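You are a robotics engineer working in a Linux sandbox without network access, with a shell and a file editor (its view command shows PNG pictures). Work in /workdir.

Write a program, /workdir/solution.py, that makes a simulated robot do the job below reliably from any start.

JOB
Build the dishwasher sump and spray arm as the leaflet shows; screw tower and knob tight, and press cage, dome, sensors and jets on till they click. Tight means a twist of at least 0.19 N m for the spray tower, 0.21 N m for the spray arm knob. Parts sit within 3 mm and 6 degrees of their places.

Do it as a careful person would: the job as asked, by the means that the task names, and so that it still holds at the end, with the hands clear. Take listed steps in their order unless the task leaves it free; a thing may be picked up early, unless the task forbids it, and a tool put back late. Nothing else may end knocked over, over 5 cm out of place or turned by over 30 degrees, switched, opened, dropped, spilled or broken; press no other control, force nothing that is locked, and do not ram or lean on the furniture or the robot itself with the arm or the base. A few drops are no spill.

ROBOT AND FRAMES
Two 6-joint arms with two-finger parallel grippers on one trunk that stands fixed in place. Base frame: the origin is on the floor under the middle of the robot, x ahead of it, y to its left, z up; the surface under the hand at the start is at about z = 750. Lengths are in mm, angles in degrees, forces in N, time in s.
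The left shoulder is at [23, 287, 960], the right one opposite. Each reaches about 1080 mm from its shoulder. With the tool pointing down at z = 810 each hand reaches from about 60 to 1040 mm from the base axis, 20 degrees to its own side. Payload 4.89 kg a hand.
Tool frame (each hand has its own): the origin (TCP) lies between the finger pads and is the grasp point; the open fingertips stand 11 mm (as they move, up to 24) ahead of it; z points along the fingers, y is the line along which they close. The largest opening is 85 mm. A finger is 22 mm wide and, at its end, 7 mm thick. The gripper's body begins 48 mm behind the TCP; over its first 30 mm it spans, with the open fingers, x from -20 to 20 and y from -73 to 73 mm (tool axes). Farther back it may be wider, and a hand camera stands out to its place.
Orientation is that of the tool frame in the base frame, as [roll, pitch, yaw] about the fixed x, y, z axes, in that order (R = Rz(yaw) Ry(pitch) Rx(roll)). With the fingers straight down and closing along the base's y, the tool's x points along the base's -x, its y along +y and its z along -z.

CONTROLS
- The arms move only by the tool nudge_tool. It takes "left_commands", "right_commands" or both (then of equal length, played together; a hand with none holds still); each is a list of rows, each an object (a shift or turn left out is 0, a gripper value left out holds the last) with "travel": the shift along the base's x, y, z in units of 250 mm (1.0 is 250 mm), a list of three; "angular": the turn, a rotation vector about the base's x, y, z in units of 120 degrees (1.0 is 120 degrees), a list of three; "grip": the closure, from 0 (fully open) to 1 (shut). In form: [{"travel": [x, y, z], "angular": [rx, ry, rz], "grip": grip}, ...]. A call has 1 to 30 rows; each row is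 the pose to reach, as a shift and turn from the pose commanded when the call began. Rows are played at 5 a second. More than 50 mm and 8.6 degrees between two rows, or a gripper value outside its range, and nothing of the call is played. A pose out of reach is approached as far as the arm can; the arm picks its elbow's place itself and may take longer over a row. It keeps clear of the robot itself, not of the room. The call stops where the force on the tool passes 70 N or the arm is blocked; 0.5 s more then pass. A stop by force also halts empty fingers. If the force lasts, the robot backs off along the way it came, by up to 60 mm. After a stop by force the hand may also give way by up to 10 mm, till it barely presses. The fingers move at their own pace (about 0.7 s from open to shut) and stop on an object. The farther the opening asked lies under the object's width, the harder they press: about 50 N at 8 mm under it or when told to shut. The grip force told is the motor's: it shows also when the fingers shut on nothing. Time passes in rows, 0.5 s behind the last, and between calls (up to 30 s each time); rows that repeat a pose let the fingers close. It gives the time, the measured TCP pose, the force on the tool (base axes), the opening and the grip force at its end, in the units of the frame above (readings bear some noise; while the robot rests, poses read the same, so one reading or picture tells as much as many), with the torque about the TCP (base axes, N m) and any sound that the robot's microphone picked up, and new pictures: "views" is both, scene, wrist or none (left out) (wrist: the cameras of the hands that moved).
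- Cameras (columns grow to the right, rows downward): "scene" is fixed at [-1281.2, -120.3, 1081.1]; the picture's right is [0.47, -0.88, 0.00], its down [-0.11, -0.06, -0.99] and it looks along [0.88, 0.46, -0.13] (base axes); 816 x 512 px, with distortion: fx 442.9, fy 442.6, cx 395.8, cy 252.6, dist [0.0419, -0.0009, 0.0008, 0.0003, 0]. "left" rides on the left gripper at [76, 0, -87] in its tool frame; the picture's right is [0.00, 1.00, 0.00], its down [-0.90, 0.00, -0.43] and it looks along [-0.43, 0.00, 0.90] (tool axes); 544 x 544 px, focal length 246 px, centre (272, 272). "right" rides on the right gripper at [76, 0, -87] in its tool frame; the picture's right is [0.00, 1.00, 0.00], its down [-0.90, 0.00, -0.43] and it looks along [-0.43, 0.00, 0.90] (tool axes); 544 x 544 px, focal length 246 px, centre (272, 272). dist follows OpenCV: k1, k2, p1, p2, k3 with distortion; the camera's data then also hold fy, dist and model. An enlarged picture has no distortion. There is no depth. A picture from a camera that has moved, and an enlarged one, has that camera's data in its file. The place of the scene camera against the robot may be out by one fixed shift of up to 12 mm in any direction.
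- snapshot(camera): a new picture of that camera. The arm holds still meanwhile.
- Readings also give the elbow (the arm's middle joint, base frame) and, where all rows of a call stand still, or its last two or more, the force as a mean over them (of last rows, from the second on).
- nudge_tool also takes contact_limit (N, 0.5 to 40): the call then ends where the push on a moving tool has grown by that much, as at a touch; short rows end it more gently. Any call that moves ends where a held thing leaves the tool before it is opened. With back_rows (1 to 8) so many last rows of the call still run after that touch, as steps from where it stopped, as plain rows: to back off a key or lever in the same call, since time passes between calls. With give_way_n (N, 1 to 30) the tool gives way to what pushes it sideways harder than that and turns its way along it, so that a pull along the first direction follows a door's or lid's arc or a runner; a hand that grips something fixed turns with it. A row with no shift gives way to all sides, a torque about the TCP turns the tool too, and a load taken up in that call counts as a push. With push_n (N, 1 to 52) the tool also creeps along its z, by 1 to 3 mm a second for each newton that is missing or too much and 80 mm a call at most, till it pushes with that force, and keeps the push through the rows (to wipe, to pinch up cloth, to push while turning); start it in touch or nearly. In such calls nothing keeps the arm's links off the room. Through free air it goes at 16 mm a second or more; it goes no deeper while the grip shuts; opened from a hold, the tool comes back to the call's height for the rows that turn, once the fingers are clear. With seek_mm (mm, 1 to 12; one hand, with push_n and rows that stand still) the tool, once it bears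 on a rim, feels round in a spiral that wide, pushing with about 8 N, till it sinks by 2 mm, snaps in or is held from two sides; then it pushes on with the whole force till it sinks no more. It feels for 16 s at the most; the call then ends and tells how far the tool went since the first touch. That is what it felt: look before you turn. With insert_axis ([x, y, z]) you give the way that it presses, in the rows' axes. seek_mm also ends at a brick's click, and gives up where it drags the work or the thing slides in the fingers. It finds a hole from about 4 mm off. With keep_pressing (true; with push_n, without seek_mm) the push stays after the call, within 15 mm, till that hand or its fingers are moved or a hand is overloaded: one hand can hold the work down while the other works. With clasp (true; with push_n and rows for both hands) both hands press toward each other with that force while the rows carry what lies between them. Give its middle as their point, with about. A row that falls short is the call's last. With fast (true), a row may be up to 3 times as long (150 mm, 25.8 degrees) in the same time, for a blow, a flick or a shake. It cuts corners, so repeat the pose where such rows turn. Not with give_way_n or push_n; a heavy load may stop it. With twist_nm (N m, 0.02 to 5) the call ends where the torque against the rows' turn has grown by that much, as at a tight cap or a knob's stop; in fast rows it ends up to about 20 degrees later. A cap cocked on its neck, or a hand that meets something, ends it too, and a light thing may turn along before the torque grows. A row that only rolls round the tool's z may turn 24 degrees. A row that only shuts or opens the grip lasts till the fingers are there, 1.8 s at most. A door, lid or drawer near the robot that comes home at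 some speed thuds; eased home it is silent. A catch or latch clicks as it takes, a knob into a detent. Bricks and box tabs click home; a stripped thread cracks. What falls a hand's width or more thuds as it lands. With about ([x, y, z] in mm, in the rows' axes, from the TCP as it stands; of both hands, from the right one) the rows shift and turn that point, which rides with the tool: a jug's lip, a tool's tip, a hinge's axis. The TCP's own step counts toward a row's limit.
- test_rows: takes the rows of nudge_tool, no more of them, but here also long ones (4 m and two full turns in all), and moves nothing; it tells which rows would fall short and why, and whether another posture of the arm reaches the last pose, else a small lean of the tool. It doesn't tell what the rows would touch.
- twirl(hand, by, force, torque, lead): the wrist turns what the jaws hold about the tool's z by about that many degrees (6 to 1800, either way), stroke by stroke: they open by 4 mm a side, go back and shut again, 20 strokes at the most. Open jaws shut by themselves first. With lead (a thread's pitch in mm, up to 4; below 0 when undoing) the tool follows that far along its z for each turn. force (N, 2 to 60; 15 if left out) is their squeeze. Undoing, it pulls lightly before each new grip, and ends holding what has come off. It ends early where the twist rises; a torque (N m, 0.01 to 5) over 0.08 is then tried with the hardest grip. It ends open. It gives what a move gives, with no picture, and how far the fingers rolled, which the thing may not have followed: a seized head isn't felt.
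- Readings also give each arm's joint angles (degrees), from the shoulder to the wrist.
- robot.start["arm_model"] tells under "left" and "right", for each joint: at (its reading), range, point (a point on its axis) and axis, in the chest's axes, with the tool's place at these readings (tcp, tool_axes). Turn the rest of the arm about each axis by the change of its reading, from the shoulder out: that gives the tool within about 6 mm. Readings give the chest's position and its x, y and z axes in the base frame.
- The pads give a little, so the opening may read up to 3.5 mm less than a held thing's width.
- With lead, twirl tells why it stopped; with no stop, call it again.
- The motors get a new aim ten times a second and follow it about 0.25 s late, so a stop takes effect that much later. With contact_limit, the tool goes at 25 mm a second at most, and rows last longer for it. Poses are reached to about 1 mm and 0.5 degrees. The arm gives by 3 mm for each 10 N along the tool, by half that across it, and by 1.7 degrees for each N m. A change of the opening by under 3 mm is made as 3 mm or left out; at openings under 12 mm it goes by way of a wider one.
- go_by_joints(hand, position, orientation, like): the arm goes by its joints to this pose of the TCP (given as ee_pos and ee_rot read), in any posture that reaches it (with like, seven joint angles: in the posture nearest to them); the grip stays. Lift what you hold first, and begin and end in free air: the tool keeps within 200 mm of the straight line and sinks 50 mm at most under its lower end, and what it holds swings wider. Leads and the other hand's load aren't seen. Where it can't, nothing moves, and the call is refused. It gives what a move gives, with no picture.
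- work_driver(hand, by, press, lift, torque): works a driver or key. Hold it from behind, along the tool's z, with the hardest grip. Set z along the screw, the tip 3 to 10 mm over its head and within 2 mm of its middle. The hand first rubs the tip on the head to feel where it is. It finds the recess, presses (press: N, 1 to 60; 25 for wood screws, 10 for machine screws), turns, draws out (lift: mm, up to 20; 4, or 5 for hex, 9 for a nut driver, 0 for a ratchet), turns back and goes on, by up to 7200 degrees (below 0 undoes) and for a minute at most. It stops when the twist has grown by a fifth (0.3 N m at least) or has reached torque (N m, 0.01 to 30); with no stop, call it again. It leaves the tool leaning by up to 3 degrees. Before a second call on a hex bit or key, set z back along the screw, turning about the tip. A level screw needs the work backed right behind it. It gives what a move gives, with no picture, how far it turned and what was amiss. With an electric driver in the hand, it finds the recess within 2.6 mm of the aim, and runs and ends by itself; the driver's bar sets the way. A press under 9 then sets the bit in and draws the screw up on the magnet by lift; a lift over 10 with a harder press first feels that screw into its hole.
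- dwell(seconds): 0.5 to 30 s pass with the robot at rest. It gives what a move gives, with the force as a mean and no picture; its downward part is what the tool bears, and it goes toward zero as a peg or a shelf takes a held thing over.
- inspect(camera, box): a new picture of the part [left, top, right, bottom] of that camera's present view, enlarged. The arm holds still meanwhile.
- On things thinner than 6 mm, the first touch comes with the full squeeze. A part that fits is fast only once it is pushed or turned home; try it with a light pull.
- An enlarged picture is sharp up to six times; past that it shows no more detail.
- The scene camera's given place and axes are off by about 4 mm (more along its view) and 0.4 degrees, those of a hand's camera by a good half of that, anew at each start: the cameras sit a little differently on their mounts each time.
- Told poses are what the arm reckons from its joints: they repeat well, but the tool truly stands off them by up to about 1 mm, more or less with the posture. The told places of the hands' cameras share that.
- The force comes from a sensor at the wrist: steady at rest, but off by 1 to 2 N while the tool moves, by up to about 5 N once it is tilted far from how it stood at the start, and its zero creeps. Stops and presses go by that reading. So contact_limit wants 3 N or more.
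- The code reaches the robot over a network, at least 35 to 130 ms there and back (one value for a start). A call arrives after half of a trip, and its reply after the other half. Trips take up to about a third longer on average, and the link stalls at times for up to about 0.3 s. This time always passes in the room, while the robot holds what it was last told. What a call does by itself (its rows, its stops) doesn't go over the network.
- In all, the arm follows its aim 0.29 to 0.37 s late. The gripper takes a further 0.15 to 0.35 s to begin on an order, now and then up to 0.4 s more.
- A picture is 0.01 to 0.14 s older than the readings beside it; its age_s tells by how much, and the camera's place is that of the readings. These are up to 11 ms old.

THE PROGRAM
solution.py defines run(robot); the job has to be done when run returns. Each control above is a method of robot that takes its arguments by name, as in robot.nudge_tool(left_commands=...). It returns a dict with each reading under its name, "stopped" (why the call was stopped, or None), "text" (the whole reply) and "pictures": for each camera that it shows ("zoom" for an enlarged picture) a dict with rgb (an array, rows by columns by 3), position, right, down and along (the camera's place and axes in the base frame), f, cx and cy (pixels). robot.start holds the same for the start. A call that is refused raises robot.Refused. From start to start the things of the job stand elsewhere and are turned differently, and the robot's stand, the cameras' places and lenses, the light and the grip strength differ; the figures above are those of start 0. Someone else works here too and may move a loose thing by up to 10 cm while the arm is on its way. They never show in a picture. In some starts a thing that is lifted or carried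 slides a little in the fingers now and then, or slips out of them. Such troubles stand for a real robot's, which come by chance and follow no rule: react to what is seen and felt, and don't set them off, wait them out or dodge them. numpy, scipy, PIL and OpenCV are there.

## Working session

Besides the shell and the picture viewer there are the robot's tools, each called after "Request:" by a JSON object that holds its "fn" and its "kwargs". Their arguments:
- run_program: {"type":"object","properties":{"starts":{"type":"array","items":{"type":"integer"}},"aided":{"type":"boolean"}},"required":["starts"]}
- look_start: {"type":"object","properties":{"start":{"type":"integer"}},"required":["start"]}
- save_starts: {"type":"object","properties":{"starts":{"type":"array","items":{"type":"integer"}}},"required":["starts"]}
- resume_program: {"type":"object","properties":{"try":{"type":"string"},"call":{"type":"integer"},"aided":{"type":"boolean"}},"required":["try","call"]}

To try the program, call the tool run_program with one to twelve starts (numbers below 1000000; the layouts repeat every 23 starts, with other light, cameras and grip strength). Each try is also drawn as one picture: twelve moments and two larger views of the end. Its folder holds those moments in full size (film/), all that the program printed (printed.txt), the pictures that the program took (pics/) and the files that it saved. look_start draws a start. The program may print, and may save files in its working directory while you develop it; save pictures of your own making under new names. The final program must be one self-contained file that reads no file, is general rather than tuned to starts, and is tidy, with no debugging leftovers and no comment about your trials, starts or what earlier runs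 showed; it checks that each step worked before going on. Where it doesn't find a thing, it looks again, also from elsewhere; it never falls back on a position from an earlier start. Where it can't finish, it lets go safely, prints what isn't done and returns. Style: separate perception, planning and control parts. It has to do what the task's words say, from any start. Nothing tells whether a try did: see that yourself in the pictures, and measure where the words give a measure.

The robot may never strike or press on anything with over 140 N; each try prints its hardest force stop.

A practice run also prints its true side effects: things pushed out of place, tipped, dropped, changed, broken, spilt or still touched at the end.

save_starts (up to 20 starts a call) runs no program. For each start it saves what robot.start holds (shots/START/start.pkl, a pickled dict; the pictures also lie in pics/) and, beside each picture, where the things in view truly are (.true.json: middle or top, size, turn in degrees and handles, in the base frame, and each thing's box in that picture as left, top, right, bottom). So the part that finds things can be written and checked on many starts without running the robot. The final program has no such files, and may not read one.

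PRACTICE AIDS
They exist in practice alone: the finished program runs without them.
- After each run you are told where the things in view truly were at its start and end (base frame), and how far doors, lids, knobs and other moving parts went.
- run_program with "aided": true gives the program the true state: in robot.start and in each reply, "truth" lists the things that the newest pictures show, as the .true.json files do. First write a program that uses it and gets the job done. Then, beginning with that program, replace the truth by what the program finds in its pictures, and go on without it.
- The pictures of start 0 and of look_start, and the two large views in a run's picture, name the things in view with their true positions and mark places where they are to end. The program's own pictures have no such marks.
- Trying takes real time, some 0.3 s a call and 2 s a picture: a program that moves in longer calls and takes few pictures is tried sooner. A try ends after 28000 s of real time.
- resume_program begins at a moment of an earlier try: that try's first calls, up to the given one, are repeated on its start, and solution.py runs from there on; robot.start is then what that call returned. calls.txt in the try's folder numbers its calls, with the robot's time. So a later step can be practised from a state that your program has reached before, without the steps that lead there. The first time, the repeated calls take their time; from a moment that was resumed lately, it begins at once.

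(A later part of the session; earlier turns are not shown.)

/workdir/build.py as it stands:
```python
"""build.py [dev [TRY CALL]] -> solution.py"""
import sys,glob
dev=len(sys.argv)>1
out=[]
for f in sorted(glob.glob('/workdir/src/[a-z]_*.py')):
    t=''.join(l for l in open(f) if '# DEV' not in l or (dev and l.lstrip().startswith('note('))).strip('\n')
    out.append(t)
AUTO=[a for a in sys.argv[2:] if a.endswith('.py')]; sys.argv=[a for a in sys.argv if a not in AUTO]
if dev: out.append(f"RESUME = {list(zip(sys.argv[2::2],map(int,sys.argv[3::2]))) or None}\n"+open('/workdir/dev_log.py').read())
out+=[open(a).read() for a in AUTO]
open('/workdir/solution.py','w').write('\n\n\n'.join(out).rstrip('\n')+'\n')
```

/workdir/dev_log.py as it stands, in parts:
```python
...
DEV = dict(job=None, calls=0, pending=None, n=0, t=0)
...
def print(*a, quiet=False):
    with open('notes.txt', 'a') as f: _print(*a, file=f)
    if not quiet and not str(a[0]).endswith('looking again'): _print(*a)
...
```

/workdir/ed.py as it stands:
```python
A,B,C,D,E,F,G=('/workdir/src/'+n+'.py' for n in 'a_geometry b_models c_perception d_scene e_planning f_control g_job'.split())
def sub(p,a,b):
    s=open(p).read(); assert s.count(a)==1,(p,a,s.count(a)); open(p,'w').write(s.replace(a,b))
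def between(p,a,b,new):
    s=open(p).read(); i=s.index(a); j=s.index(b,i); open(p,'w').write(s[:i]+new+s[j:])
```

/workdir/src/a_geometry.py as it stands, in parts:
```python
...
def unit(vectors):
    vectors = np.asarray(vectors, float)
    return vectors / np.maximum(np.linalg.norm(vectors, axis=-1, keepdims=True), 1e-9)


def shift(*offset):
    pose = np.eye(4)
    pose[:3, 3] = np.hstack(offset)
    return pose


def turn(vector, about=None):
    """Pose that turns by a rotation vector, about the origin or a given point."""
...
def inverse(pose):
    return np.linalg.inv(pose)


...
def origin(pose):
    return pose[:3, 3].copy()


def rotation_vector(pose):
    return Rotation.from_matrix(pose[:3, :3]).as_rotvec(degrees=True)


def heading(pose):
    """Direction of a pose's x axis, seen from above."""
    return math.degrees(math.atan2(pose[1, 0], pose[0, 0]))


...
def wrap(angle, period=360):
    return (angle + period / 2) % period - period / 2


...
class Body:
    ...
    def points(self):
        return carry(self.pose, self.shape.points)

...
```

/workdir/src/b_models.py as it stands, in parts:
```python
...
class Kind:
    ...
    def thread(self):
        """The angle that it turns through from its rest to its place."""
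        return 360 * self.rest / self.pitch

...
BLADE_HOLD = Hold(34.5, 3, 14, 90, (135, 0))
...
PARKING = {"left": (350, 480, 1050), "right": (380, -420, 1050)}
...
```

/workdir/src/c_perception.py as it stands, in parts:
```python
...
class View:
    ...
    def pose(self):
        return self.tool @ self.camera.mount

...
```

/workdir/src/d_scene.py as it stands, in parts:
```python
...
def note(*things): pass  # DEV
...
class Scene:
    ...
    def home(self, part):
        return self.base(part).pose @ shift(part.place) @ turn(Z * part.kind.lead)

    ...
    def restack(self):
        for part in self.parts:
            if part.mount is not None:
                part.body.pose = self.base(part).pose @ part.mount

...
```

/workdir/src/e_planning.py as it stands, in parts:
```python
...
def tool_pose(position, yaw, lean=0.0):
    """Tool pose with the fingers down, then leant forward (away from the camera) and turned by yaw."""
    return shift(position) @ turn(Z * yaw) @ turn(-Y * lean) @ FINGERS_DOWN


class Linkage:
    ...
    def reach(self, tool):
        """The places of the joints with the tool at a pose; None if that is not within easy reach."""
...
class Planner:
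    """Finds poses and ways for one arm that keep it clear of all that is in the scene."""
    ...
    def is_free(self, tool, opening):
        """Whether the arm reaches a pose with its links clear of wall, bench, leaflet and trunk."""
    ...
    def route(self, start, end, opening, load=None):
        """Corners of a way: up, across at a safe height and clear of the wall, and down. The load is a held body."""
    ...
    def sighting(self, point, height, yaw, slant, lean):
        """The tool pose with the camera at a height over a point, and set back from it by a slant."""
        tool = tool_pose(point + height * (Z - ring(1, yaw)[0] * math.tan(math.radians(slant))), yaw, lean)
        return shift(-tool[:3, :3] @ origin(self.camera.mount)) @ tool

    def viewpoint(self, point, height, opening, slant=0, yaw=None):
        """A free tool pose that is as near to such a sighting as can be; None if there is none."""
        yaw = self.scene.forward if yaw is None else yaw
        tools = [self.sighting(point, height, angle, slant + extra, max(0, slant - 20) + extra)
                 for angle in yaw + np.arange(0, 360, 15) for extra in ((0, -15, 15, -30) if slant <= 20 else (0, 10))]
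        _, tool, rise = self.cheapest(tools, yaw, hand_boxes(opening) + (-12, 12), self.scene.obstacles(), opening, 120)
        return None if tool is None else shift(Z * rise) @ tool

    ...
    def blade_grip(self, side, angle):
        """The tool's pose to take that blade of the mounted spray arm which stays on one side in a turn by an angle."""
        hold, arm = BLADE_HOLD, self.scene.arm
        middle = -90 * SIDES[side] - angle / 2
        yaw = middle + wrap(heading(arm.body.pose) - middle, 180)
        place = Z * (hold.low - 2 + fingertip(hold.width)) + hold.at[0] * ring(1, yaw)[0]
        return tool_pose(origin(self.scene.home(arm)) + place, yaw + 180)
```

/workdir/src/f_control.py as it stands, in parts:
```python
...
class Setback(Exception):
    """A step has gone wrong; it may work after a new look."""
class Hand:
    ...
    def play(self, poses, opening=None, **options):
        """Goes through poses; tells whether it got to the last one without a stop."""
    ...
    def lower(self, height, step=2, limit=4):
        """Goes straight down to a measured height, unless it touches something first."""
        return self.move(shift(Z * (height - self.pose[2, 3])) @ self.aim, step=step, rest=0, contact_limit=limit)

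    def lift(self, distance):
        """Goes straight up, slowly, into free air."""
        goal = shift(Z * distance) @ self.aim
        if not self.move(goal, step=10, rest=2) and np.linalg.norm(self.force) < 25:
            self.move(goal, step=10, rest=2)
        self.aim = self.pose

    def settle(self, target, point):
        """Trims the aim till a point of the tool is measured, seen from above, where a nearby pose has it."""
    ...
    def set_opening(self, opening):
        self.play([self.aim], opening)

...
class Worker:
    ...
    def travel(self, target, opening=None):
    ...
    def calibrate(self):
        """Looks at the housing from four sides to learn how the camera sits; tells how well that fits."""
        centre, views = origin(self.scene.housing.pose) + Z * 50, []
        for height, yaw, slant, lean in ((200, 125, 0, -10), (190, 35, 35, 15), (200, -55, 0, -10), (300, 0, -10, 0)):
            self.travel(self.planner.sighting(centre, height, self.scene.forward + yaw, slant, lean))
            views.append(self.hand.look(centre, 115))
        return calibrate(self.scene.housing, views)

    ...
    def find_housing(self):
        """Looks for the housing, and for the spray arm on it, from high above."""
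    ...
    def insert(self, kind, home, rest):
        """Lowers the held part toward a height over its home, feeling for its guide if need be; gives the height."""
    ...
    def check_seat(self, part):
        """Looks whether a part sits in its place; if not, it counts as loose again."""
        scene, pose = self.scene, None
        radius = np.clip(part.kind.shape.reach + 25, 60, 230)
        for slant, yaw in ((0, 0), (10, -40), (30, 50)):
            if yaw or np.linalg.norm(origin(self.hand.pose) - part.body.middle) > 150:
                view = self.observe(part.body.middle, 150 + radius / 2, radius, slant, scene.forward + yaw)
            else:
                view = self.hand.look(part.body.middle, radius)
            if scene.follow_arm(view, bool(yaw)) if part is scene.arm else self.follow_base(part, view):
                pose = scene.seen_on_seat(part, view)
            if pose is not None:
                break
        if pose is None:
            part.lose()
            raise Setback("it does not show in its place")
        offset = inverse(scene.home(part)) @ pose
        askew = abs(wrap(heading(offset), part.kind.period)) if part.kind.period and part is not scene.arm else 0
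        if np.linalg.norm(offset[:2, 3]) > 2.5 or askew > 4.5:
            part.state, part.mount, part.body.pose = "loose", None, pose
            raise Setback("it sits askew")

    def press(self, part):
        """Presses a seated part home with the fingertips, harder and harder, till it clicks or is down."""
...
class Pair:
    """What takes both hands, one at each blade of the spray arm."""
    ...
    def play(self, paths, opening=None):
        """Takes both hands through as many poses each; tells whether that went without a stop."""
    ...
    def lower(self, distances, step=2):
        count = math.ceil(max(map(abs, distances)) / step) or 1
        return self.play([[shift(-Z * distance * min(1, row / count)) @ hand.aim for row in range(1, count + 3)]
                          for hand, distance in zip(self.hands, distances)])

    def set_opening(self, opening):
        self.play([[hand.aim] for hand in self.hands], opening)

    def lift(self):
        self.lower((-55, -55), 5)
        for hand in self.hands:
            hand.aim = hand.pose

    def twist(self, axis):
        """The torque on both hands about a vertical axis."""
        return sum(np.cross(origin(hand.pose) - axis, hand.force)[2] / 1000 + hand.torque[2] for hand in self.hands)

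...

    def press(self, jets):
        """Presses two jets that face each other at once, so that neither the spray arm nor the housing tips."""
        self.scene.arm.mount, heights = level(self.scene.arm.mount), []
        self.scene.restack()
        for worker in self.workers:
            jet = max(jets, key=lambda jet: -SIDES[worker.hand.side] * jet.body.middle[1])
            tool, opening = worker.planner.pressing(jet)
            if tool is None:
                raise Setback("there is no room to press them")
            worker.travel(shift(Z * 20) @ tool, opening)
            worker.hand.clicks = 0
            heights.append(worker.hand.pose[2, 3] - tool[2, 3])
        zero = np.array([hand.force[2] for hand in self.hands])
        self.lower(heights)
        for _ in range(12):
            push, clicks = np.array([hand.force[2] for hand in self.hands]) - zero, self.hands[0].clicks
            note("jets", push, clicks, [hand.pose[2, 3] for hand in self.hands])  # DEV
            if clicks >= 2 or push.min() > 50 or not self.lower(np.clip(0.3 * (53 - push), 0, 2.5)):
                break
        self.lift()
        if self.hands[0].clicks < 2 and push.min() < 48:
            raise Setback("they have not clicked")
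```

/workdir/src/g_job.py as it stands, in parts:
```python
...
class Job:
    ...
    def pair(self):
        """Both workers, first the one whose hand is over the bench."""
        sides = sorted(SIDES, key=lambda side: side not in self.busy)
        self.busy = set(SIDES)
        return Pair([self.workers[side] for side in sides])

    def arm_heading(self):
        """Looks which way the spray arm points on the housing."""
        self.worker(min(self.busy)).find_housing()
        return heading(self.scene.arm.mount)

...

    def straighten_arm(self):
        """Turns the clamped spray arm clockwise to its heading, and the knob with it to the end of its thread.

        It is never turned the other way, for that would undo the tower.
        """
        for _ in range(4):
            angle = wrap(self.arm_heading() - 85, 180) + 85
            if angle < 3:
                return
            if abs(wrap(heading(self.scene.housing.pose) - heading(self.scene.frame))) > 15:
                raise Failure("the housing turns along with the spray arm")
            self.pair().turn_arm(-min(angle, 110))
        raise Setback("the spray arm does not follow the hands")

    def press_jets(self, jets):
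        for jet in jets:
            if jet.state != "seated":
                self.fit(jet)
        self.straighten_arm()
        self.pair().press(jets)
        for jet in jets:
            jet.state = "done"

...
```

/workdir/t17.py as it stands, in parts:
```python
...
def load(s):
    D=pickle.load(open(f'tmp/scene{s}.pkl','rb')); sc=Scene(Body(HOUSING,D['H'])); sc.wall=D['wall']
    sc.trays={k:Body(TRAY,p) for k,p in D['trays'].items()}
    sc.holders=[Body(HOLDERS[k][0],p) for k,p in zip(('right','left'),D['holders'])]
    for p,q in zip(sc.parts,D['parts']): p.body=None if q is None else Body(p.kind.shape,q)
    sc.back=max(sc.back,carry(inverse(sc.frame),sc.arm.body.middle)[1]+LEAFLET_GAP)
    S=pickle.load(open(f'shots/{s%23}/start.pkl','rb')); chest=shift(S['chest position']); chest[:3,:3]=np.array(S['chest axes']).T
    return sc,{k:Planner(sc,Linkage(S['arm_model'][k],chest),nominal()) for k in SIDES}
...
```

```bash
cd /workdir && for s in 93 96 100 102 103 110 112 113; do echo "--- $s"; awk '/^== /{n=$2} /inserted|pushed|sought|pressed/{ $1="";$2=""; gsub(/\[[^]]*\]/,""); if(n!=m){printf "\n%s:",n; m=n}; printf "%s;",$0}' runs/034_start$s/notes.txt | sed -e 's/inserted/i/g; s/pushed/p/g; s/sought/S/g; s/pressed/P/g; s/  */ /g; s/\.00//g' | tr '\n' '|' ; echo; done
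```

```text
--- 93
|float: i 1.20 0.10 ;|ball: i 3.73 3.48 ;|dome: i 6 2.50 ; p 5.80 ; S 2.50 ; P 25 0.79 0; P 40 -0.41 1;|cage: i 2.40 2.50 ; P 25 -0.41 1;|heat: i 8.10 1.50 ; p 7.80 ; S 1.70 ; P 25 -0.43 1;|turbidity: i 8.10 2.50 ; p 8 ; S 1.70 ; P 25 -0.71 1;|screen: i 0.70 0 ;|diverter: i 0.30 0.43 ;|tower: i 7.10 7 ;|fine: i 6.10 9 ; P 25 -1.42 0;|coarse: i -0.50 0 ; P 25 -1.81 0;|bearing: i -0.10 0 ;|spray: i -0.10 0 ;|knob: i 7.60 8 ;|orange: i -0.28 1 ; i 0.72 1 ;|blue: i 0.92 1 ; i 1.04 1 ;
--- 96
|float: i 1 0 ;|ball: i 2.82 3.29 ;|dome: i 5.80 2.50 ; p 5.70 ; S 2.30 ; P 25 -0.09 1;|cage: i 2.50 2.50 ; P 25 -0.09 1;|heat: i 2.30 1.50 ; P 25 0.19 1;|turbidity: i 2.10 2.50 ; P 25 1.01 0; P 40 0.11 1;|screen: i 0.50 0 ;|diverter: i 14.70 0 ; p 0.80 ;|tower: i 7.70 7 ;|fine: i 6.40 9 ; P 25 -0.90 0;|coarse: i 0.40 0 ; P 25 -1.19 0;|bearing: i 32.30 0 ; p 0.20 ;|spray: i -0.10 0 ;|knob: i 8.10 8 ;|orange: i -0.34 1 ; i 0.95 1 ;|blue: i 1.38 1 ; i 0.52 1 ;
--- 100
|float: i 1.10 0 ;|ball: i 2.80 2.93 ;|dome: i 6.20 2.50 ; p 5.70 ; S 2.10 ; P 25 0.13 1;|cage: i 2.30 2.50 ; P 25 0.83 0; P 40 0.03 1;|heat: i 2 1.50 ; i 1.60 1.50 ; P 25 0.10 1;|turbidity: i 8.20 2.50 ; p 1.70 ; P 25 1.23 0; P 40 0.03 1;|screen: i 0.40 0 ;|diverter: i 0.70 0 ; i 0.30 0 ; i -0.20 0 ;|tower: i 7.70 7 ;|fine: i 5.70 9 ; P 25 -0.49 0;|coarse: i -0.10 0 ; P 25 -0.97 0;|bearing: i 0.30 0 ;|spray: i -0.20 0 ;|knob: i 7.90 8 ;|orange: i 1.11 1 ; i 0.63 1 ;|blue: i 1.41 1 ; i 1.62 1 ;
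--- 102
|float: i 1.10 0 ;|ball: i 4.05 3.14 ;|dome: i 5.40 2.50 ; p 5.20 ; S 2.10 ; P 25 -0.67 1;|cage: i 2.30 2.50 ; P 25 0.23 0; P 40 -1.07 1;|heat: i 2.10 1.50 ; P 25 -0.60 1;|turbidity: i 2.20 2.50 ; P 25 -0.77 1;|screen: i 3 0 ; p 2.90 ; S 0.80 ;|diverter: i 0.70 0 ;|tower: i 7.70 7 ;|fine: i 9.60 9 ; P 25 -1.39 0;|coarse: i 22.70 0 ; p 4.20 ; P 25 -2.17 0;|bearing: i 0.10 0 ;|spray: i 0.20 0 ;|knob: i 7.90 8 ;
--- 103
|float: i 1.10 0 ;|ball: i 3.45 3.24 ;|dome: i 6.10 2.50 ; p 5.80 ; S 2.60 ; P 25 0.94 0; P 40 0.04 1;|cage: i 2.57 2.50 ; P 25 1.04 0; P 40 0.24 1;|heat: i 8.40 1.50 ; p 8.20 ; S 2 ; P 25 -0.29 1;|turbidity: i 2 2.50 ; P 25 0.44 0; P 40 -0.26 1;|screen: i 0.50 0 ;|diverter: i 0.50 0 ;|tower: i 7.20 7 ;|fine: i 15 9 ; p 10.50 ; P 25 -1.18 0;|coarse: i 18.40 0 ; p 3.80 ; P 25 -1.26 0;|bearing: i 0.10 0 ;|spray: i -0.20 0 ;|knob: i 7.70 8 ;
--- 110
|float: i 0.80 0.27 ;|ball: i 4.15 4.18 ;|dome: i 6.19 2.50 ; p 6.09 ; S 2.09 ; P 25 -0.28 0; P 40 -1.58 1;|cage: i 2.50 2.50 ; P 25 -0.78 0; P 40 -1.28 1;|heat: i 1.70 1.50 ; P 25 -0.51 1;|turbidity: i 1.80 2.50 ; P 25 -0.68 1;|screen: i 0.60 0 ;|diverter: i 0.70 0.20 ;|tower: i 7.40 7 ;|fine: i 13.20 9 ; p 10.90 ; P 25 -2.50 0;|coarse: i 19.10 0 ; p 3.20 ; P 25 -1.88 0;|bearing: i -0.20 0 ;|spray: i 0.10 0 ;|knob: i 8 8 ;|orange: i 4.17 1 ; p 0.07 ; i 0.25 1 ;|blue: i 1.02 1 ; i 4.82 1 ; p 1.22 ;
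--- 112
|float: i 0.90 0 ;|ball: i 3.12 3.39 ;|dome: i 5.49 2.50 ; p 1.89 ; P 25 0.27 1;|cage: i 6.30 2.50 ; p 6 ; S 2.20 ; P 25 0.27 1;|heat: i 8.30 1.50 ; p 8 ; S 2.30 ; P 25 -0.15 1;|turbidity: i 1.80 2.50 ; P 25 0.57 0; P 40 -0.43 1;|screen: i -0.10 0 ;|diverter: i 0.90 0.75 ;|tower: i 7.90 7 ;|fine: i 6.61 9 ; P 25 -1.14 0;|coarse: i 0.10 0 ; P 25 -1.43 0;|bearing: i 32.30 0 ; p 0 ;|spray: i 0 0 ;|knob: i 8.10 8 ;|orange: i 3.75 1 ; p 0.05 ; i -0.44 1 ;|blue: i 3.75 1 ; p 0.65 ; i 3.68 1 ; p 0.78 ;
--- 113
|float: i 1.30 0.24 ;|ball: i 3.52 3.38 ;|dome: i 2.10 2.50 ; P 25 0.35 1;|cage: i 2.10 2.50 ; P 25 0.55 1;|heat: i 2.30 1.50 ; P 25 1.13 0; P 40 0.13 1;|turbidity: i 2 2.50 ; P 25 0.35 1;|screen: i 0.40 0 ;|diverter: i 1 0.37 ; i 0.30 0 ;|tower: i 7.60 7 ;|fine: i 6.30 9 ; P 25 -0.56 0;|coarse: i -0.10 0 ; P 25 -1.15 0;|bearing: i 32.20 0 ; p 0.60 ;|spray: i 0.40 0 ;|knob: i 7.90 8 ;|orange: i -0.56 1 ; i 3.74 1 ; p 0.04 ;|blue: i 0.39 1 ; i 4.95 1.38 ; p 4.65 ; S 3.05 ;
```

```bash
cd /workdir && awk '/^== heat/{f=1} /^== turb/{f=0} f' runs/034_start96/notes.txt | cut -c1-170; awk '/^== heat/{f=1} /^== turb/{f=0} /^== div/{f=1} /^== tower/{f=0} f' runs/034_start100/notes.txt | grep -v -E "housing|>>" | cut -c1-150
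```

```text
== heat sensor call 158 t 312.7 cpu 79
  [166 p43] examined 0.50 [413.   42.7 758.9] 90.35 (0.50 0.15 0.04 0.00 0.50 0.50 0.06)
  [166 p43] grip heat sensor 25.91 (38.11 -32.29 0.00 [ -7.8 -12.   17.1])
  [170 p44] home in 0.56 [-0.   0.1  0. ] 0.13
  [173 p45] home in 0.54 [-0.1 -0.3  0. ] -0.08
  [174 p45] gripped 25.20 26.11 [-0.2 -0.1  0.2]
  [175 p46] in hand 0.52 0.16 [-0.7  0.   0.8] [-0.1  1.3 -0.6]
  [178 p47] in hand 0.57 0.14 [-0.9 -0.   1.2] [-0.1  2.   0. ]
  [187 p50] examined 0.45 [440.1 -83.7 767.6] 91.93 (0.44 0.08 0.01 -0.09 0.45 0.45 0.04)
  [187 p50] grip heat sensor 9.43 (30 -119.86 30.00 [-12.7  -0.   30.1])
  [192 p51] home in 0.48 [0.3 0.1 0. ] 1.30
  [196 p52] home in 0.47 [-0.2  0.2  0. ] 0.60
  [197 p52] gripped 17.60 18 [-0.1  0.1  0.3]
  [198 p53] in hand 0.41 0.40 [0.1 0.  1.4] [ 0.1  2.4 -0.3]
  [203 p54] in hand 0.51 0.15 [ 0.1 -0.2  1.9] [0.1 3.3 0.2]
  [209 p55] grip heat sensor 0.01 (30 -43.86 0.00 [ 0.  -0.  35.1])
  [211 p56] home in 0.55 [-0.3  0.4  0. ] 0.03
  [218 p57] home in 0.54 [-0.2 -0.4  0. ] -0.01
  [219 p57] gripped 18.00 18 [-0.2 -0.2  0.2]
  [220 p58] in hand 0.56 0.15 [-0.6 -0.1  0.9] [-0.  -0.1 -0.5]
  [222 p58] >> heard: thud
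  [222 p58] >> stopped in row 7 (right hand): the held thing left the tool; the commanded pose is now the measured one
heat sensor: it slipped out of the fingers; looking again
  [225 p59] found heat sensor 0.51 [443.6 -99.2 773.1] 180.00
  [231 p62] examined 0.56 [ 441.4 -101.7  767.8] 179.47 (0.56 0.13 0.09 0.00 0.56 0.06 0.05)
  [231 p62] grip heat sensor 34.23 (30 106.14 60.00 [ 7.3 -0.  14.4])
  [236 p63] home in 0.73 [-0.3  0.5  0. ] -0.06
  [243 p64] home in 0.62 [0.1 0.  0. ] -0.05
  [244 p64] gripped 18.00 18 [-0.7 -0.6 -0.8]
  [245 p65] in hand 0.58 0.13 [-0.6 -0.1  0.9] [-0.   0.3 -0. ]
  [250 p66] in hand 0.43 0.04 [-0.9 -0.1  1.4] [0.  0.2 0.1]
  [259 p69] examined 0.50 [440.2 -85.1 767.3] 91.01 (0.50 0.07 0.07 -0.00 0.49 0.50 0.14)
  [259 p69] grip heat sensor 9.88 (30 76.48 30.00 [-12.5   0.   30.5])
  [262 p70] home in 0.54 [-0.1  0.3  0. ] -0.13
  [269 p71] home in 0.47 [0.1 0.2 0. ] -0.07
  [271 p71] gripped 18.00 18 [ 0.5  0.1 -0.3]
  [272 p72] in hand 0.44 0.17 [ 0.1 -0.   0.6] [ 0.1  1.2 -0.1]
  [276 p73] in hand 0.53 0.04 [ 0.1 -0.1  0.6] [ 0.1  1.4 -0. ]
  [282 p74] grip heat sensor 0.29 (30 -28.86 0.00 [-0.  -0.  35.1])
  [284 p75] home in 0.54 [-0.5 -0.1  0. ] 0.68
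  [287 p76] home in 0.51 [-0.3  0.3  0. ] 0.19
  [288 p76] gripped 17.60 18 [-0.6 -0.1  0.1]
  [289 p77] in hand 0.56 0.14 [-0.6 -0.1  0.7] [-0.1 -0.2 -0.5]
  [292 p78] housing 0.73 [1.4 1.2 0. ] -133.80
  [294 p79] in hand 0.54 0.06 [-0.7 -0.1  1. ] [-0.2  0.  -0.8]
  [294 p79] housing 0.74 [-0.1  0.2  0. ] -133.46
  [299 p79] inserted 2.30 1.50 [-0.3  0.   0.4]
  [302 p80] housing 0.68 [-0.4 -0.   0. ] -133.25
  [302 p80] seated 0.62 [ 0. -0.  0.] 3.88
  [307 p80] >> heard: snap
  [307 p80] pressed 25 0.19 [-4.6 -3.8 20.2] 1
== heat sensor call 152 t 285.1 cpu 62
  [160 p42] examined 0.53 [330.8 -37.6 758.5] 89.68 (0.52 0.18 0.01 0.09 0.53 0.52 0.51)
  [160 p42] grip heat sensor 26.26 (38.91 -53.65 0.00 [-7.2 11.1 17.3])
  [164 p43] home in 0.63 [ 0.3 -0.2  0. ] -0.24
  [171 p44] home in 0.56 [-0.2 -0.4  0. ] -0.07
  [172 p44] gripped 26.70 26.91 [ 0.4 -0.9  0.4]
  [173 p45] in hand 0.49 0.14 [-0.3 -0.1  0.6] [ 0.  -0.4 -0.5]
  [176 p46] in hand 0.50 0.14 [-0.1  0.   0.4] [-0.  -0.3 -1.3]
  [185 p49] examined 0.55 [ 417.4 -175.8  766.3] 89.85 (0.55 0.18 0.12 -0.00 0.55 0.54 0.05)
  [185 p49] grip heat sensor 10.36 (30 -13.92 30.00 [-12.2   0.   31. ])
  [189 p50] home in 0.57 [ 0.6 -0.2  0. ] -0.44
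  [196 p51] home in 0.46 [0.2 0.2 0. ] 0.27
  [197 p51] gripped 17.70 18 [-0.8 -1.6  0.3]
  [198 p52] in hand 0.41 0.10 [ 0.5  0.1 -0.6] [-0.   0.3 -0.5]
  [202 p53] in hand 0.46 0.06 [ 0.8  0.2 -0.8] [ 0.   0.6 -0.5]
  [208 p54] grip heat sensor 0.28 (30 -29.94 0.00 [ 0.  -0.  35.1])
  [210 p55] home in 0.54 [ 0.4 -0.3  0. ] -0.74
  [213 p56] home in 0.58 [-0.1  0.2  0. ] -0.02
  [214 p56] gripped 18.00 18 [ 0.4 -0.3  0.6]
  [215 p57] in hand 0.58 0.08 [-0.2  0.1  0.2] [ 0.  -0.2  0. ]
  [220 p59] in hand 0.53 0.08 [-0.   0.1  0.1] [ 0.1  0.2 -0.4]
  [223 p59] inserted 2.00 1.50 [ 0.4 -0.6  0.8]
  [226 p60] seated 0.59 [0. 0. 0.] 4.75
heat sensor: it sits askew; looking again
  [229 p61] grip heat sensor 0.03 (30 -44.94 0.00 [-0.   0.  35.1])
  [231 p62] home in 0.65 [0.2 0.1 0. ] -1.01
  [234 p63] home in 0.60 [-0.  -0.2  0. ] -0.61
  [235 p63] gripped 18.00 18 [ 0.5 -0.2  0.5]
  [236 p64] in hand 0.45 0.28 [-0.3  0.1 -0.1] [ 0.1 -0.4  0.6]
  [241 p66] in hand 0.54 0.08 [-0.1  0.1 -0.2] [ 0.2 -0.   0.7]
  [245 p66] inserted 1.60 1.50 [ 1.1 -0.1  0.6]
  [248 p67] seated 0.59 [ 0. -0.  0.] -2.24
  [253 p67] pressed 25 0.10 [-3.8 -3.9 20.8] 1
== diverter disc call 316 t 553.8 cpu 85
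  [320 p82] grip diverter disc 1.57 (26 -14.94 0.00 [ 0.   0.  33.6])
  [324 p83] home in 0.66 [0.3 0.  0. ] 0.21
  [331 p84] home in 0.60 [ 0.1 -0.1  0. ] 0.12
  [332 p84] gripped 13.60 14 [ 0.3 -0.8  0.6]
  [333 p85] in hand 0.53 0.12 [ 0.5 -0.  -1. ] [ 0.1 -0.  -0.1]
  [339 p87] in hand 0.56 0.04 [ 0.8 -0.  -1.3] [ 0.1 -0.1 -0.1]
  [342 p87] inserted 0.70 0 [ 0.2 -0.4  1. ]
  [345 p88] seated 0.68 [0.2 0.1 0. ] -11.79
diverter disc: it sits askew; looking again
  [348 p89] grip diverter disc 0.56 (26 -44.94 0.00 [-0.  -0.  33.6])
  [350 p90] home in 0.64 [ 0.3 -0.1  0. ] 1.13
  [353 p91] home in 0.48 [ 0.1 -0.5  0. ] 0.02
  [354 p91] gripped 13.90 14 [ 0.3 -0.7 -0. ]
  [355 p92] in hand 0.44 0.11 [-0.2 -0.1  0.2] [-0.  -0.1 -0.1]
  [360 p94] in hand 0.65 0.29 [ 1.1  0.  -1.2] [-0.1  0.7 -0.4]
  [366 p94] inserted 0.30 0 [ 0.  -0.8  0.5]
  [369 p95] seated 0.78 [-0.  -0.3  0. ] 11.85
diverter disc: it sits askew; looking again
  [372 p96] grip diverter disc 0.56 (26 -44.94 0.00 [-0.   0.  33.6])
  [374 p97] home in 0.76 [ 0.8 -0.5  0. ] -0.78
  [381 p98] home in 0.54 [-0.2  0.2  0. ] -0.41
  [382 p98] gripped 13.60 14 [ 0.6 -0.6 -0.2]
  [383 p99] in hand 0.42 0.26 [ 0.8 -0.1 -0.8] [0.  0.2 0.3]
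  [388 p101] in hand 0.59 0.15 [ 1.2 -0.  -1.5] [-0.   0.1  0.1]
  [394 p101] inserted -0.20 0 [ 0.4 -1.3  0.1]
  [397 p102] seated 0.78 [-0.1  0.3  0. ] 2.09
```

```bash
cd /workdir && export OMP_NUM_THREADS=1 OPENBLAS_NUM_THREADS=1; cat t30.py; cat t21.py; grep -n "def orient" -A22 src/c_perception.py; grep -n "def evidence" -A16 src/c_perception.py;  grep -n "def follow" -A14 src/c_perception.py
```

```text
"""orient / in-hand yaw vs truth on logged views"""
from show import *
import sys
NAMES={'diverter disc':'diverter disc','turbidity sensor':'turbidity sensor','heat sensor':'heat sensor','coarse filter':'coarse filter'}
for run in sys.argv[1:]:
    V=load_views(run); out={}
    for n,l in V.items():
        S=l['state']; T={t['name']:t for t in l['truth'] or []}; sc=scene_of(S)
        for i,p in enumerate(sc.parts):
            nm=p.kind.name
            if nm not in NAMES or nm not in T or not p.body or T[nm]['tilt']>5 or p.state=='done' or tilt(p.body.pose)>12: continue
            if np.linalg.norm((origin(l['tool'])-p.body.middle)[:2])>(12 if p.state!='loose' else 90) or np.linalg.norm((p.body.middle-T[nm]['centre'])[:2])>4: continue
            if not isinstance(l['pic'].get('rgb'),np.ndarray): get(l)
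            v=view_of(l)
            if not v.shows(p.body.middle[None])[0] or v.depth(p.body.middle)>230: continue
            if p.state=='held':
                s,pose=fit_in_hand(p.kind,v,inverse(v.tool)@p.body.pose); h=heading(v.tool@pose); tag='H'
            else:
                b=Body(p.kind.shape,p.body.pose); o=sc.bodies(p.body); orient(b,[v],p.kind.period,o); s=follow(p.kind,b,v,o,1.5); h=heading(b.pose); tag=p.state[0]
            out.setdefault(nm,[]).append(f"{tag}{n}:{wrap(h-T[nm]['yaw'],p.kind.period):.0f}")
    for k,x in out.items(): print(run[-3:],k[:6],' '.join(x))
"""t21.py RUN name n... : crops round a part, raw and overlay"""
from show import *
V=load_views(sys.argv[1]); A=[];B=[]
ns=list(map(int,sys.argv[3:]))
for n in ns:
    v,sc=get(V[n]); c=[p.body for p in sc.parts if p.kind.name==sys.argv[2] and p.body]; b=min(c,key=lambda b:np.linalg.norm(v.project(b.middle)-272))
    c=v.project(b.middle); h=1.35*b.shape.reach*v.focal/v.depth(b.middle); s=370/(2*h)
    M=np.array([[-s,0,185+s*c[0]],[0,-s,185+s*c[1]]]); im=cv2.warpAffine(v.rgb[...,::-1],M,(370,370),flags=cv2.INTER_CUBIC); A.append(im.copy())
    p,t=visible_edges(b,v,sc.bodies(b))
    for u,w in v.project(carry(b.pose,p))@M[:,:2].T+M[:,2]: cv2.circle(im,(int(u*16),int(w*16)),14,(255,0,255),-1,cv2.LINE_AA,4)
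    B.append(im); print(n,np.round(supports(b,v,sc.bodies(b),np.zeros((1,3)),0.4),2).ravel())
sheet(A+B,'tmp/o.png',len(A),370,ns*2)
295:def orient(body, views, period, others=()):
296-    """Turns a body about its own axis to where it suits the views best."""
297-    step = min(8, 200 / body.shape.radius)
298-    tolerance = step * body.shape.radius / 130 if body.shape.wide else 0.4
299-    poses = [body.pose @ turn(Z * angle) for angle in np.arange(-period / 2, period / 2, step)]
300-    score = match if body.shape.wide else evidence
301-    body.pose = max(poses, key=lambda pose: sum(score(Body(body.shape, pose), view, others, tolerance) for view in views))
302-
303-
304-def spot(kind, view, places, tilts, others=(), tries=3):
305-    """Seeks parts of a kind at some places of support. Gives pairs (score, body), the best first."""
306-    shape = kind.shape
307-    blur = 0.4 * min(shape.radius, 30) * view.focal / float(np.median(view.depth(places)))
308-    small = cv2.resize(view.likeness(shape.colour) * view.clear, None, fx=0.25, fy=0.25, interpolation=cv2.INTER_AREA)
309-    middles = places + Z * min(shape.height / 2, shape.radius)
310-    tint = sample(cv2.GaussianBlur(small, (0, 0), blur / 4), (view.project(middles) - 1.5) / 4)
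311-    places = places[(tint > (0.4 if shape.wide else 0.12)) & view.shows(middles)]
312-    tiles = np.unique(places[:, :2] // 120, axis=0, return_inverse=True)[1].ravel()
313-    trials = []
314-    for tile, pose in itertools.product(np.unique(tiles), rest_poses(shape, tilts)):
315-        inside = places[tiles == tile]
316-        centre = inside[np.linalg.norm(inside - inside.mean(axis=0), axis=1).argmin()]
317-        edges, colours = supports(Body(shape, shift(centre) @ pose), view, (), inside - centre,
275:def evidence(body, view, others, tolerance):
276-    """The support by a view's edges summed over a body's edges, so that hiding some of them gains nothing."""
277-    edges, tangents = visible_edges(body, view, others)
278-    if len(edges) < 20:
279-        return 0
280-    support, _ = edge_support(view, carry(body.pose, edges), tangents @ body.pose[:3, :3].T, np.zeros((1, 3)), tolerance)
281-    return len(edges) * (support[0] - 0.2)
282-
283-
284-def rest_poses(shape, tilts):
285-    """Poses of a shape on a level top, with its middle over the origin, for given tilts."""
286-    poses = []
287-    for angle in tilts:
288-        pose = turn(Y * angle) @ shift(-shape.middle)
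289-        pose = shift(-Z * carry(pose, shape.points)[:, 2].min()) @ pose
290-        yaws = range(0, 360, 12) if shape.wide or angle % 180 else (0,)
291-        poses += [turn(Z * yaw) @ pose for yaw in yaws]
396:def follow(kind, body, view, others, play=2.5):
397-    """Fits a part at rest to a new view, and tells how well it shows there."""
398-    fallen = tilt(body.pose) > 1
399-    align(body, [view], (play, play, 0, 0, 0, 3 * (fallen or kind.period > 0)), (play, 1.5, 1, 1, 0.7, 0.5), others)
400-    return presence(body, view, others)
401-
402-
403-def pin_down(kind, body, views, others):
404-    """Fits a part in any attitude to two views. Its distance from the first is sought with the second."""
405-    offsets = np.arange(-45, 45, 1.0)[:, None] * unit(body.middle - views[0].eye)
406-    edges, colours = supports(body, views[1], (), offsets, 1)
407-    body.pose = shift(offsets[(colours * (edges + 0.5)).argmax()]) @ body.pose
408-    align(body, views, (3, 3, 3, 8, 8, 8), (3, 3, 2, 2, 1.5, 1), others)
409-    if kind.period and not kind.shape.wide:
410-        orient(body, views, kind.period, others)
```

```bash
cd /workdir && export OMP_NUM_THREADS=1 OPENBLAS_NUM_THREADS=1; timeout 500 python3 t30.py 034_start93 034_start96 034_start100 034_start102 034_start103 034_start110 034_start112 034_start113 | grep -E "diver|heat"; timeout 100 python3 t21.py 034_start100 "diverter disc" 84 87 88 90 95
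```

```text
t93 divert l40:-3 l61:-2 l64:-0 l75:-2 l76:1 l77:-1 H78:0 H79:0 H80:0
t93 heat s l54:-1 l55:-0 l56:0 H57:1 H58:1 H59:1 s60:0
t96 heat s l55:-2 l56:-3 l57:-3 H58:-2 l74:-3 l75:3 l76:-3 H77:-1 H78:-1 H79:-1 s80:3
t96 divert l95:1 l96:1 l97:-3 H98:0 H99:0 H100:0
100 heat s l54:-1 l55:-2 l56:-2 H57:-1 H58:-0 H59:-1 l60:-1 l61:-1 l62:-2 l63:-2 H64:0 H65:1 H66:0 s67:-1
100 divert l82:2 l83:19 l84:-12 H85:-1 H86:-0 H87:-1 l88:-8 l89:-1 l90:-0 l91:0 H92:-12 H93:-11 H94:-11 l95:2 l96:-2 l97:-2 l98:3 H99:-1 H100:-1 H101:-1
102 heat s l58:-2 l59:-2 l60:-1 H61:-1 H62:0 H63:-0 s64:-2
102 divert l79:1 l80:-1 l81:1 H82:-1 H83:-1 H84:-1
103 heat s l54:-1 l55:-0 l56:-1 H57:1 H58:2 H59:2 s60:-0
103 divert l75:-2 l76:1 l77:2 H78:0 H79:0 H80:0
110 divert l40:-21 l52:-5 l53:1 l75:1 l76:0 l77:2 H78:-0 H79:-1 H80:-1
110 heat s l54:1 l55:0 l56:0 H57:0 H58:-0 H59:-0 s60:-1
112 heat s l54:-2 l55:-2 l56:-2 H57:0 H58:-2 H59:-1 s60:-2
112 divert l75:-1 l76:0 l77:-4 H78:-0 H79:0 H80:0
113 heat s l54:2 l55:-2 l56:3 H57:-0 H58:-1 H59:0 s60:-3
113 divert l75:-2 l76:0 l77:2 H78:-0 H79:12 H80:11 l81:3 l82:2 l83:-1 l84:3 H85:0 H86:-1 H87:0
84 [0.8  0.73]
87 [0.77 0.63]
88 [0.8  0.85]
90 [0.73 0.87]
95 [0.84 0.92]
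```

View /workdir/tmp/o.png

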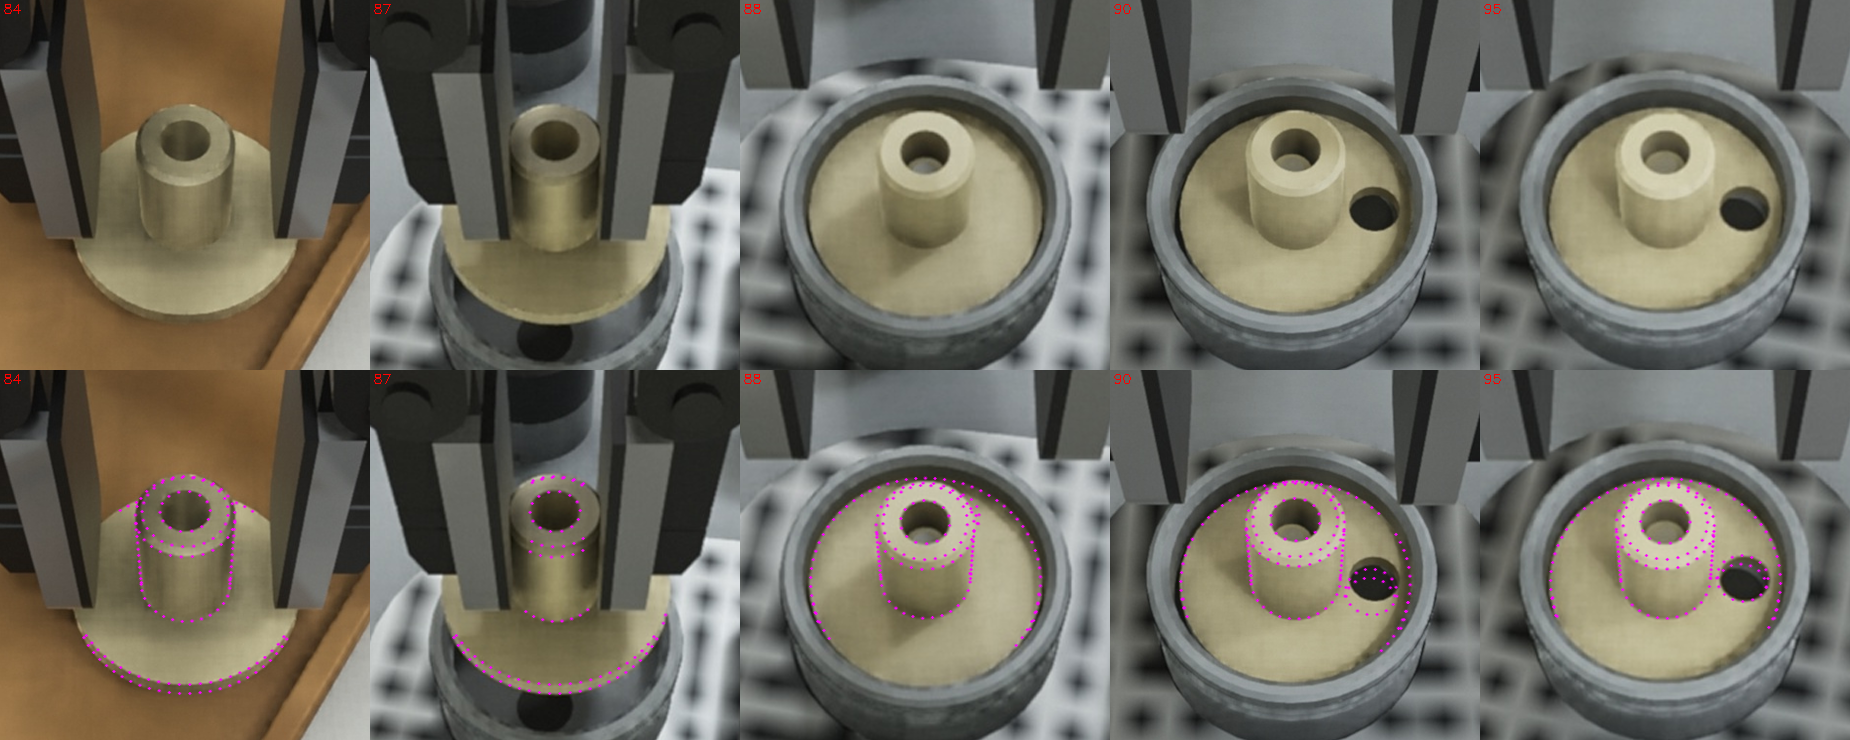

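```bash
cd /workdir && export OMP_NUM_THREADS=1 OPENBLAS_NUM_THREADS=1; cat > tmp/e1.py <<'E'
import sys; sys.path.insert(0,'/workdir')
from ed import *
sub(F,"            if yaw or np.linalg.norm(origin(self.hand.pose) - part.body.middle) > 150:","            if yaw or part.kind.period or np.linalg.norm(origin(self.hand.pose) - part.body.middle) > 150:")
sub(E,'''    def viewpoint(self, point''','''    def eased(self, tool, point):
        """A pose swung about a point toward the shoulder, as far as it takes to be within easy reach."""
        axis = unit(np.cross(Z, self.linkage.points[0] - point))
        poses = (turn(axis * angle, point) @ tool for angle in range(0, 45, 5))
        return next((pose for pose in poses if self.linkage.reach(pose) is not None), tool)

    def viewpoint(self, point''')
sub(F,'''            self.travel(self.planner.sighting(centre, height, self.scene.forward + yaw, slant, lean))
''','''            tool = self.planner.sighting(centre, height, self.scene.forward + yaw, slant, lean)
            self.travel(self.planner.eased(tool, centre))
''')
between(F,"    def twist(self, axis):","    def press(self, jets):",'''    def loads(self, axis):
        """The torque on both hands about a vertical axis, and the mean of the upward forces on them."""
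        twist = sum(np.cross(origin(hand.pose) - axis, hand.force)[2] / 1000 + hand.torque[2] for hand in self.hands)
        return np.array([twist, np.mean([hand.force[2] for hand in self.hands])])

    def drive(self, axis, angle, zero):
        """Turns both hands about an axis; the harder that goes, the more they bear down to keep the housing still."""
        count, depth = math.ceil(abs(angle) / 8), 0
        wanted = 25 if -15 < angle < 0 else 2
        for _ in range(count):
            twist, push = self.loads(axis) - zero
            wanted = max(wanted, min(30 * (twist - 0.3), 30))
            note("drive", twist, push, wanted, depth)  # DEV
            sink = np.clip(0.4 * (wanted - push), -depth, 16 - depth)
            depth += sink
            if not self.play([[shift(-Z * sink) @ turn(Z * share * angle / count, axis) @ hand.aim
                               for share in (0, 0.5, 1)] for hand in self.hands]):
                break
        note("turned", angle, self.loads(axis) - zero, self.loads(axis)[0] - zero[0])  # DEV
        self.lower((-depth, -depth))

    def turn_arm(self, angle):
        """Turns the spray arm by its blades."""
        scene, width = self.scene, BLADE_HOLD.width
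        axis = origin(scene.home(scene.arm))
        tools = [worker.planner.blade_grip(worker.hand.side, angle) for worker in self.workers]
        for worker, tool in zip(self.workers, tools):
            worker.travel(shift(Z * 45) @ tool, width + 16)
            worker.hand.settle(shift(Z * 45) @ tool, np.zeros(3))
        held = all(hand.lower(tool[2, 3], 4, 6) or hand.pose[2, 3] < tool[2, 3] + 2
                   for hand, tool in zip(self.hands, tools))
        zero = self.loads(axis)
        if held:
            self.set_opening(0)
            held = all(abs(hand.opening - width) < 4 for hand in self.hands)
        if held:
            self.drive(axis, angle, zero)
            scene.arm.mount = scene.arm.mount @ turn(Z * angle)
            scene.restack()
        self.set_opening(width + 16)
        self.lift()
        if not held:
            raise Setback("the hands do not get hold of the blades")

''')
between(G,"    def straighten_arm(self):","    def press_jets(",'''    def straighten_arm(self):
        """Turns the clamped spray arm clockwise to its heading, and the knob with it to the end of its thread.

        It is never turned the other way, for that would undo the tower, nor further if the housing turns along.
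        """
        arm, housing = self.scene.arm, self.scene.housing
        start = heading(housing.pose)
        for _ in range(4):
            angle = wrap(self.arm_heading() - 85, 180) + 85
            arm.state = "done" if angle < 3 else "seated"
            if angle < 3 or abs(wrap(heading(housing.pose) - start)) > 20:
                return
            self.pair().turn_arm(-min(angle, 110))
        raise Setback("the spray arm does not follow the hands")

''')
sub(G,'''        self.straighten_arm()
        self.pair().press(jets)''','''        self.worker(min(self.busy)).find_housing()
        self.pair().press(jets)''')
E
python3 tmp/e1.py; cat > t36.py <<'E'
from t17 import *
for s in range(92,115):
    sc,P=load(s); c=origin(sc.housing.pose)+Z*50; out=[]
    for side,pl in P.items():
        prev=tool_pose(PARKING[side],0)
        for height, yaw, slant, lean in ((200, 125, 0, -10), (190, 35, 35, 15), (200, -55, 0, -10), (300, 0, -10, 0)):
            t=pl.sighting(c,height,sc.forward+yaw,slant,lean); u=pl.eased(t,c)
            way=[prev]+pl.route(prev,u,85); bad=sum(pl.linkage.reach(p) is None for a,b in zip(way,way[1:]) for p in pl.linkage.between(a,b,40,8)); prev=u
            out.append(f"{np.linalg.norm(rotation_vector(u@inverse(t))):.0f}{'' if pl.is_free(u,85) else '!'}{'/%d'%bad if bad else ''}")
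    print(s,origin(sc.housing.pose).round(),' '.join(out))
E
timeout 300 python3 t36.py
```

```text
92 [681. -21. 750.] 0 0 0 5 0 0 0 0
93 [615.  48. 749.] 0 0 0 0 0 0 0 0
94 [600.  56. 751.] 0 0 0 0 0 0 0 0
95 [611. -11. 750.] 0 0 0 0 0 0 0 0
96 [651.  89. 751.] 0 0 0 0 0 0 0 0
97 [686.  60. 751.] 0 0 0 0 0 0 0 0
98 [637. 159. 755.] 0 0 0 0 5 0 0 0
99 [706.  25. 749.] 0 0 0 5 0 0 0 0
100 [614.  48. 750.] 0 0 0 0 0 0 0 0
101 [645. -64. 751.] 0 0 0 5 0 0 0 0Traceback (most recent call last):
  File "/workdir/t36.py", line 3, in <module>
    sc,P=load(s); c=origin(sc.housing.pose)+Z*50; out=[]
         ~~~~^^^
  File "/workdir/t17.py", line 9, in load
    sc.back=max(sc.back,carry(inverse(sc.frame),sc.arm.body.middle)[1]+LEAFLET_GAP)
                                                ^^^^^^^^^^^^^^^^^^
AttributeError: 'NoneType' object has no attribute 'middle'
```

```bash
cd /workdir && export OMP_NUM_THREADS=1 OPENBLAS_NUM_THREADS=1; sed -i 's/^    sc.back=max(sc.back/    if sc.arm.body: sc.back=max(sc.back/' t17.py; timeout 300 python3 t36.py | tail -13; grep -E "found spray arm" runs/034_start*/notes.txt | cut -c1-120; python3 build.py dev 034_start102 606 034_start103 633 034_start93 615
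```

```text
102 [589.  81. 750.] 0 0 0 0 0 0 0 0
103 [623. 117. 750.] 0 0 0 0 0 0 0 0
104 [572.  28. 750.] 0 0 0 0 0 0 0 0
105 [613. 111. 750.] 0 0 0 0 0 0 0 0
106 [638.  99. 751.] 0 0 0 0 0 0 0 0
107 [649. 154. 750.] 0 0 0 0 5 0 0 0
108 [574.  87. 750.] 0 0 0 0 0 0 0 0
109 [683. -14. 751.] 0 0 0 5 0 0 0 0
110 [587.  89. 751.] 0 0 0 0 0 0 0 0
111 [614.  48. 749.] 0 0 0 0 0 0 0 0
112 [614.  48. 750.] 0 0 0 0 0 0 0 0
113 [635. -40. 750.] 0 0 0 0 0 0 0 0
114 [645. -47. 751.] 0 0 0 5 0 0 0 0
runs/034_start100/notes.txt:  [26 p9] found spray arm 0.47 [727.1 -64.5 760.4] 0.00
runs/034_start102/notes.txt:  [26 p9] found spray arm 0.60 [692.3 -31.6 761.5] 0.00
runs/034_start103/notes.txt:  [517 p118] found spray arm 0.62 [728.2   4.2 760.9] 0.00
runs/034_start110/notes.txt:  [26 p9] found spray arm 0.61 [692.3 -31.3 761.3] 0.00
runs/034_start112/notes.txt:  [26 p9] found spray arm 0.59 [746.2 -52.1 760.6] 0.00
runs/034_start113/notes.txt:  [26 p9] found spray arm 0.63 [ 763.2 -177.7  760.4] 0.00
runs/034_start93/notes.txt:  [26 p9] found spray arm 0.60 [728.6 -67.1 760.5] 0.00
runs/034_start96/notes.txt:  [575 p131] found spray arm 0.66 [764.6 -30.4 761.1] 0.00
```

Request:
{"fn": "resume_program", "kwargs": {"try": "034_start102", "call": 606, "aided": true}}

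```text
start 102: the program ran to its end; ended at 1702 s after 227 calls; force stops 0; side effects: none; picture: runs/035_start102/film.png
truly, at the start (base frame, mm): sump housing middle [589.0, 80.0, 784.0], turned -132.0 degrees; check ball middle [771.0, 412.0, 767.0], turned 31.0 degrees; overfill float middle [682.0, 290.0, 768.0], turned 127.0 degrees; sump screen middle [806.0, 220.0, 765.0], turned -45.0 degrees; diverter disc middle [255.0, -104.0, 769.0], turned 75.0 degrees; fine filter middle [340.0, -132.0, 775.0], turned -25.0 degrees; coarse filter middle [388.0, -223.0, 782.0], turned -161.0 degrees; arm bearing ring middle [421.0, -59.0, 762.0], turned -135.0 degrees; lower spray arm middle [693.0, -31.0, 761.0], turned -135.0 degrees; ball cage middle [724.0, 330.0, 770.0], turned 63.0 degrees; float dome middle [648.0, 259.0, 775.0], turned -135.0 degrees; turbidity sensor middle [385.0, -16.0, 773.0], turned 136.0 degrees; heat sensor middle [308.0, 22.0, 762.0], turned 137.0 degrees; spray tower middle [503.0, -91.0, 797.0], turned -135.0 degrees; spray arm knob middle [369.0, -71.0, 766.0], turned 48.0 degrees; blue spray jet middle [795.0, 365.0, 765.0], turned -48.0 degrees
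truly, at the end (base frame, mm): sump housing middle [592.0, 83.0, 784.0], turned -143.0 degrees; check ball middle [670.0, 93.0, 803.0], turned -98.0 degrees; overfill float middle [634.0, 143.0, 807.0], turned 70.0 degrees; sump screen middle [579.0, 98.0, 793.0], turned -143.0 degrees; coarse filter middle [560.0, 129.0, 814.0], turned -144.0 degrees; lower spray arm middle [604.0, 65.0, 861.0], turned 39.0 degrees; ball cage middle [670.0, 92.0, 806.0], turned 59.0 degrees; float dome middle [635.0, 143.0, 808.0], turned -178.0 degrees; turbidity sensor middle [561.0, 11.0, 804.0], turned 35.0 degrees; heat sensor middle [522.0, 56.0, 800.0], turned 37.0 degrees; spray tower middle [605.0, 66.0, 838.0], turned 77.0 degrees; spray arm knob middle [605.0, 66.0, 877.0], turned 144.0 degrees; blue spray jet middle [678.0, 124.0, 873.0], turned 61.0 degrees; blue spray jet middle [530.0, 6.0, 873.0], turned -160.0 degrees; orange spray jet middle [741.0, 174.0, 873.0], turned -158.0 degrees; orange spray jet middle [468.0, -44.0, 873.0], turned 114.0 degrees
All parts are fitted.
calls 833 t 1701.9 cpu 59
```

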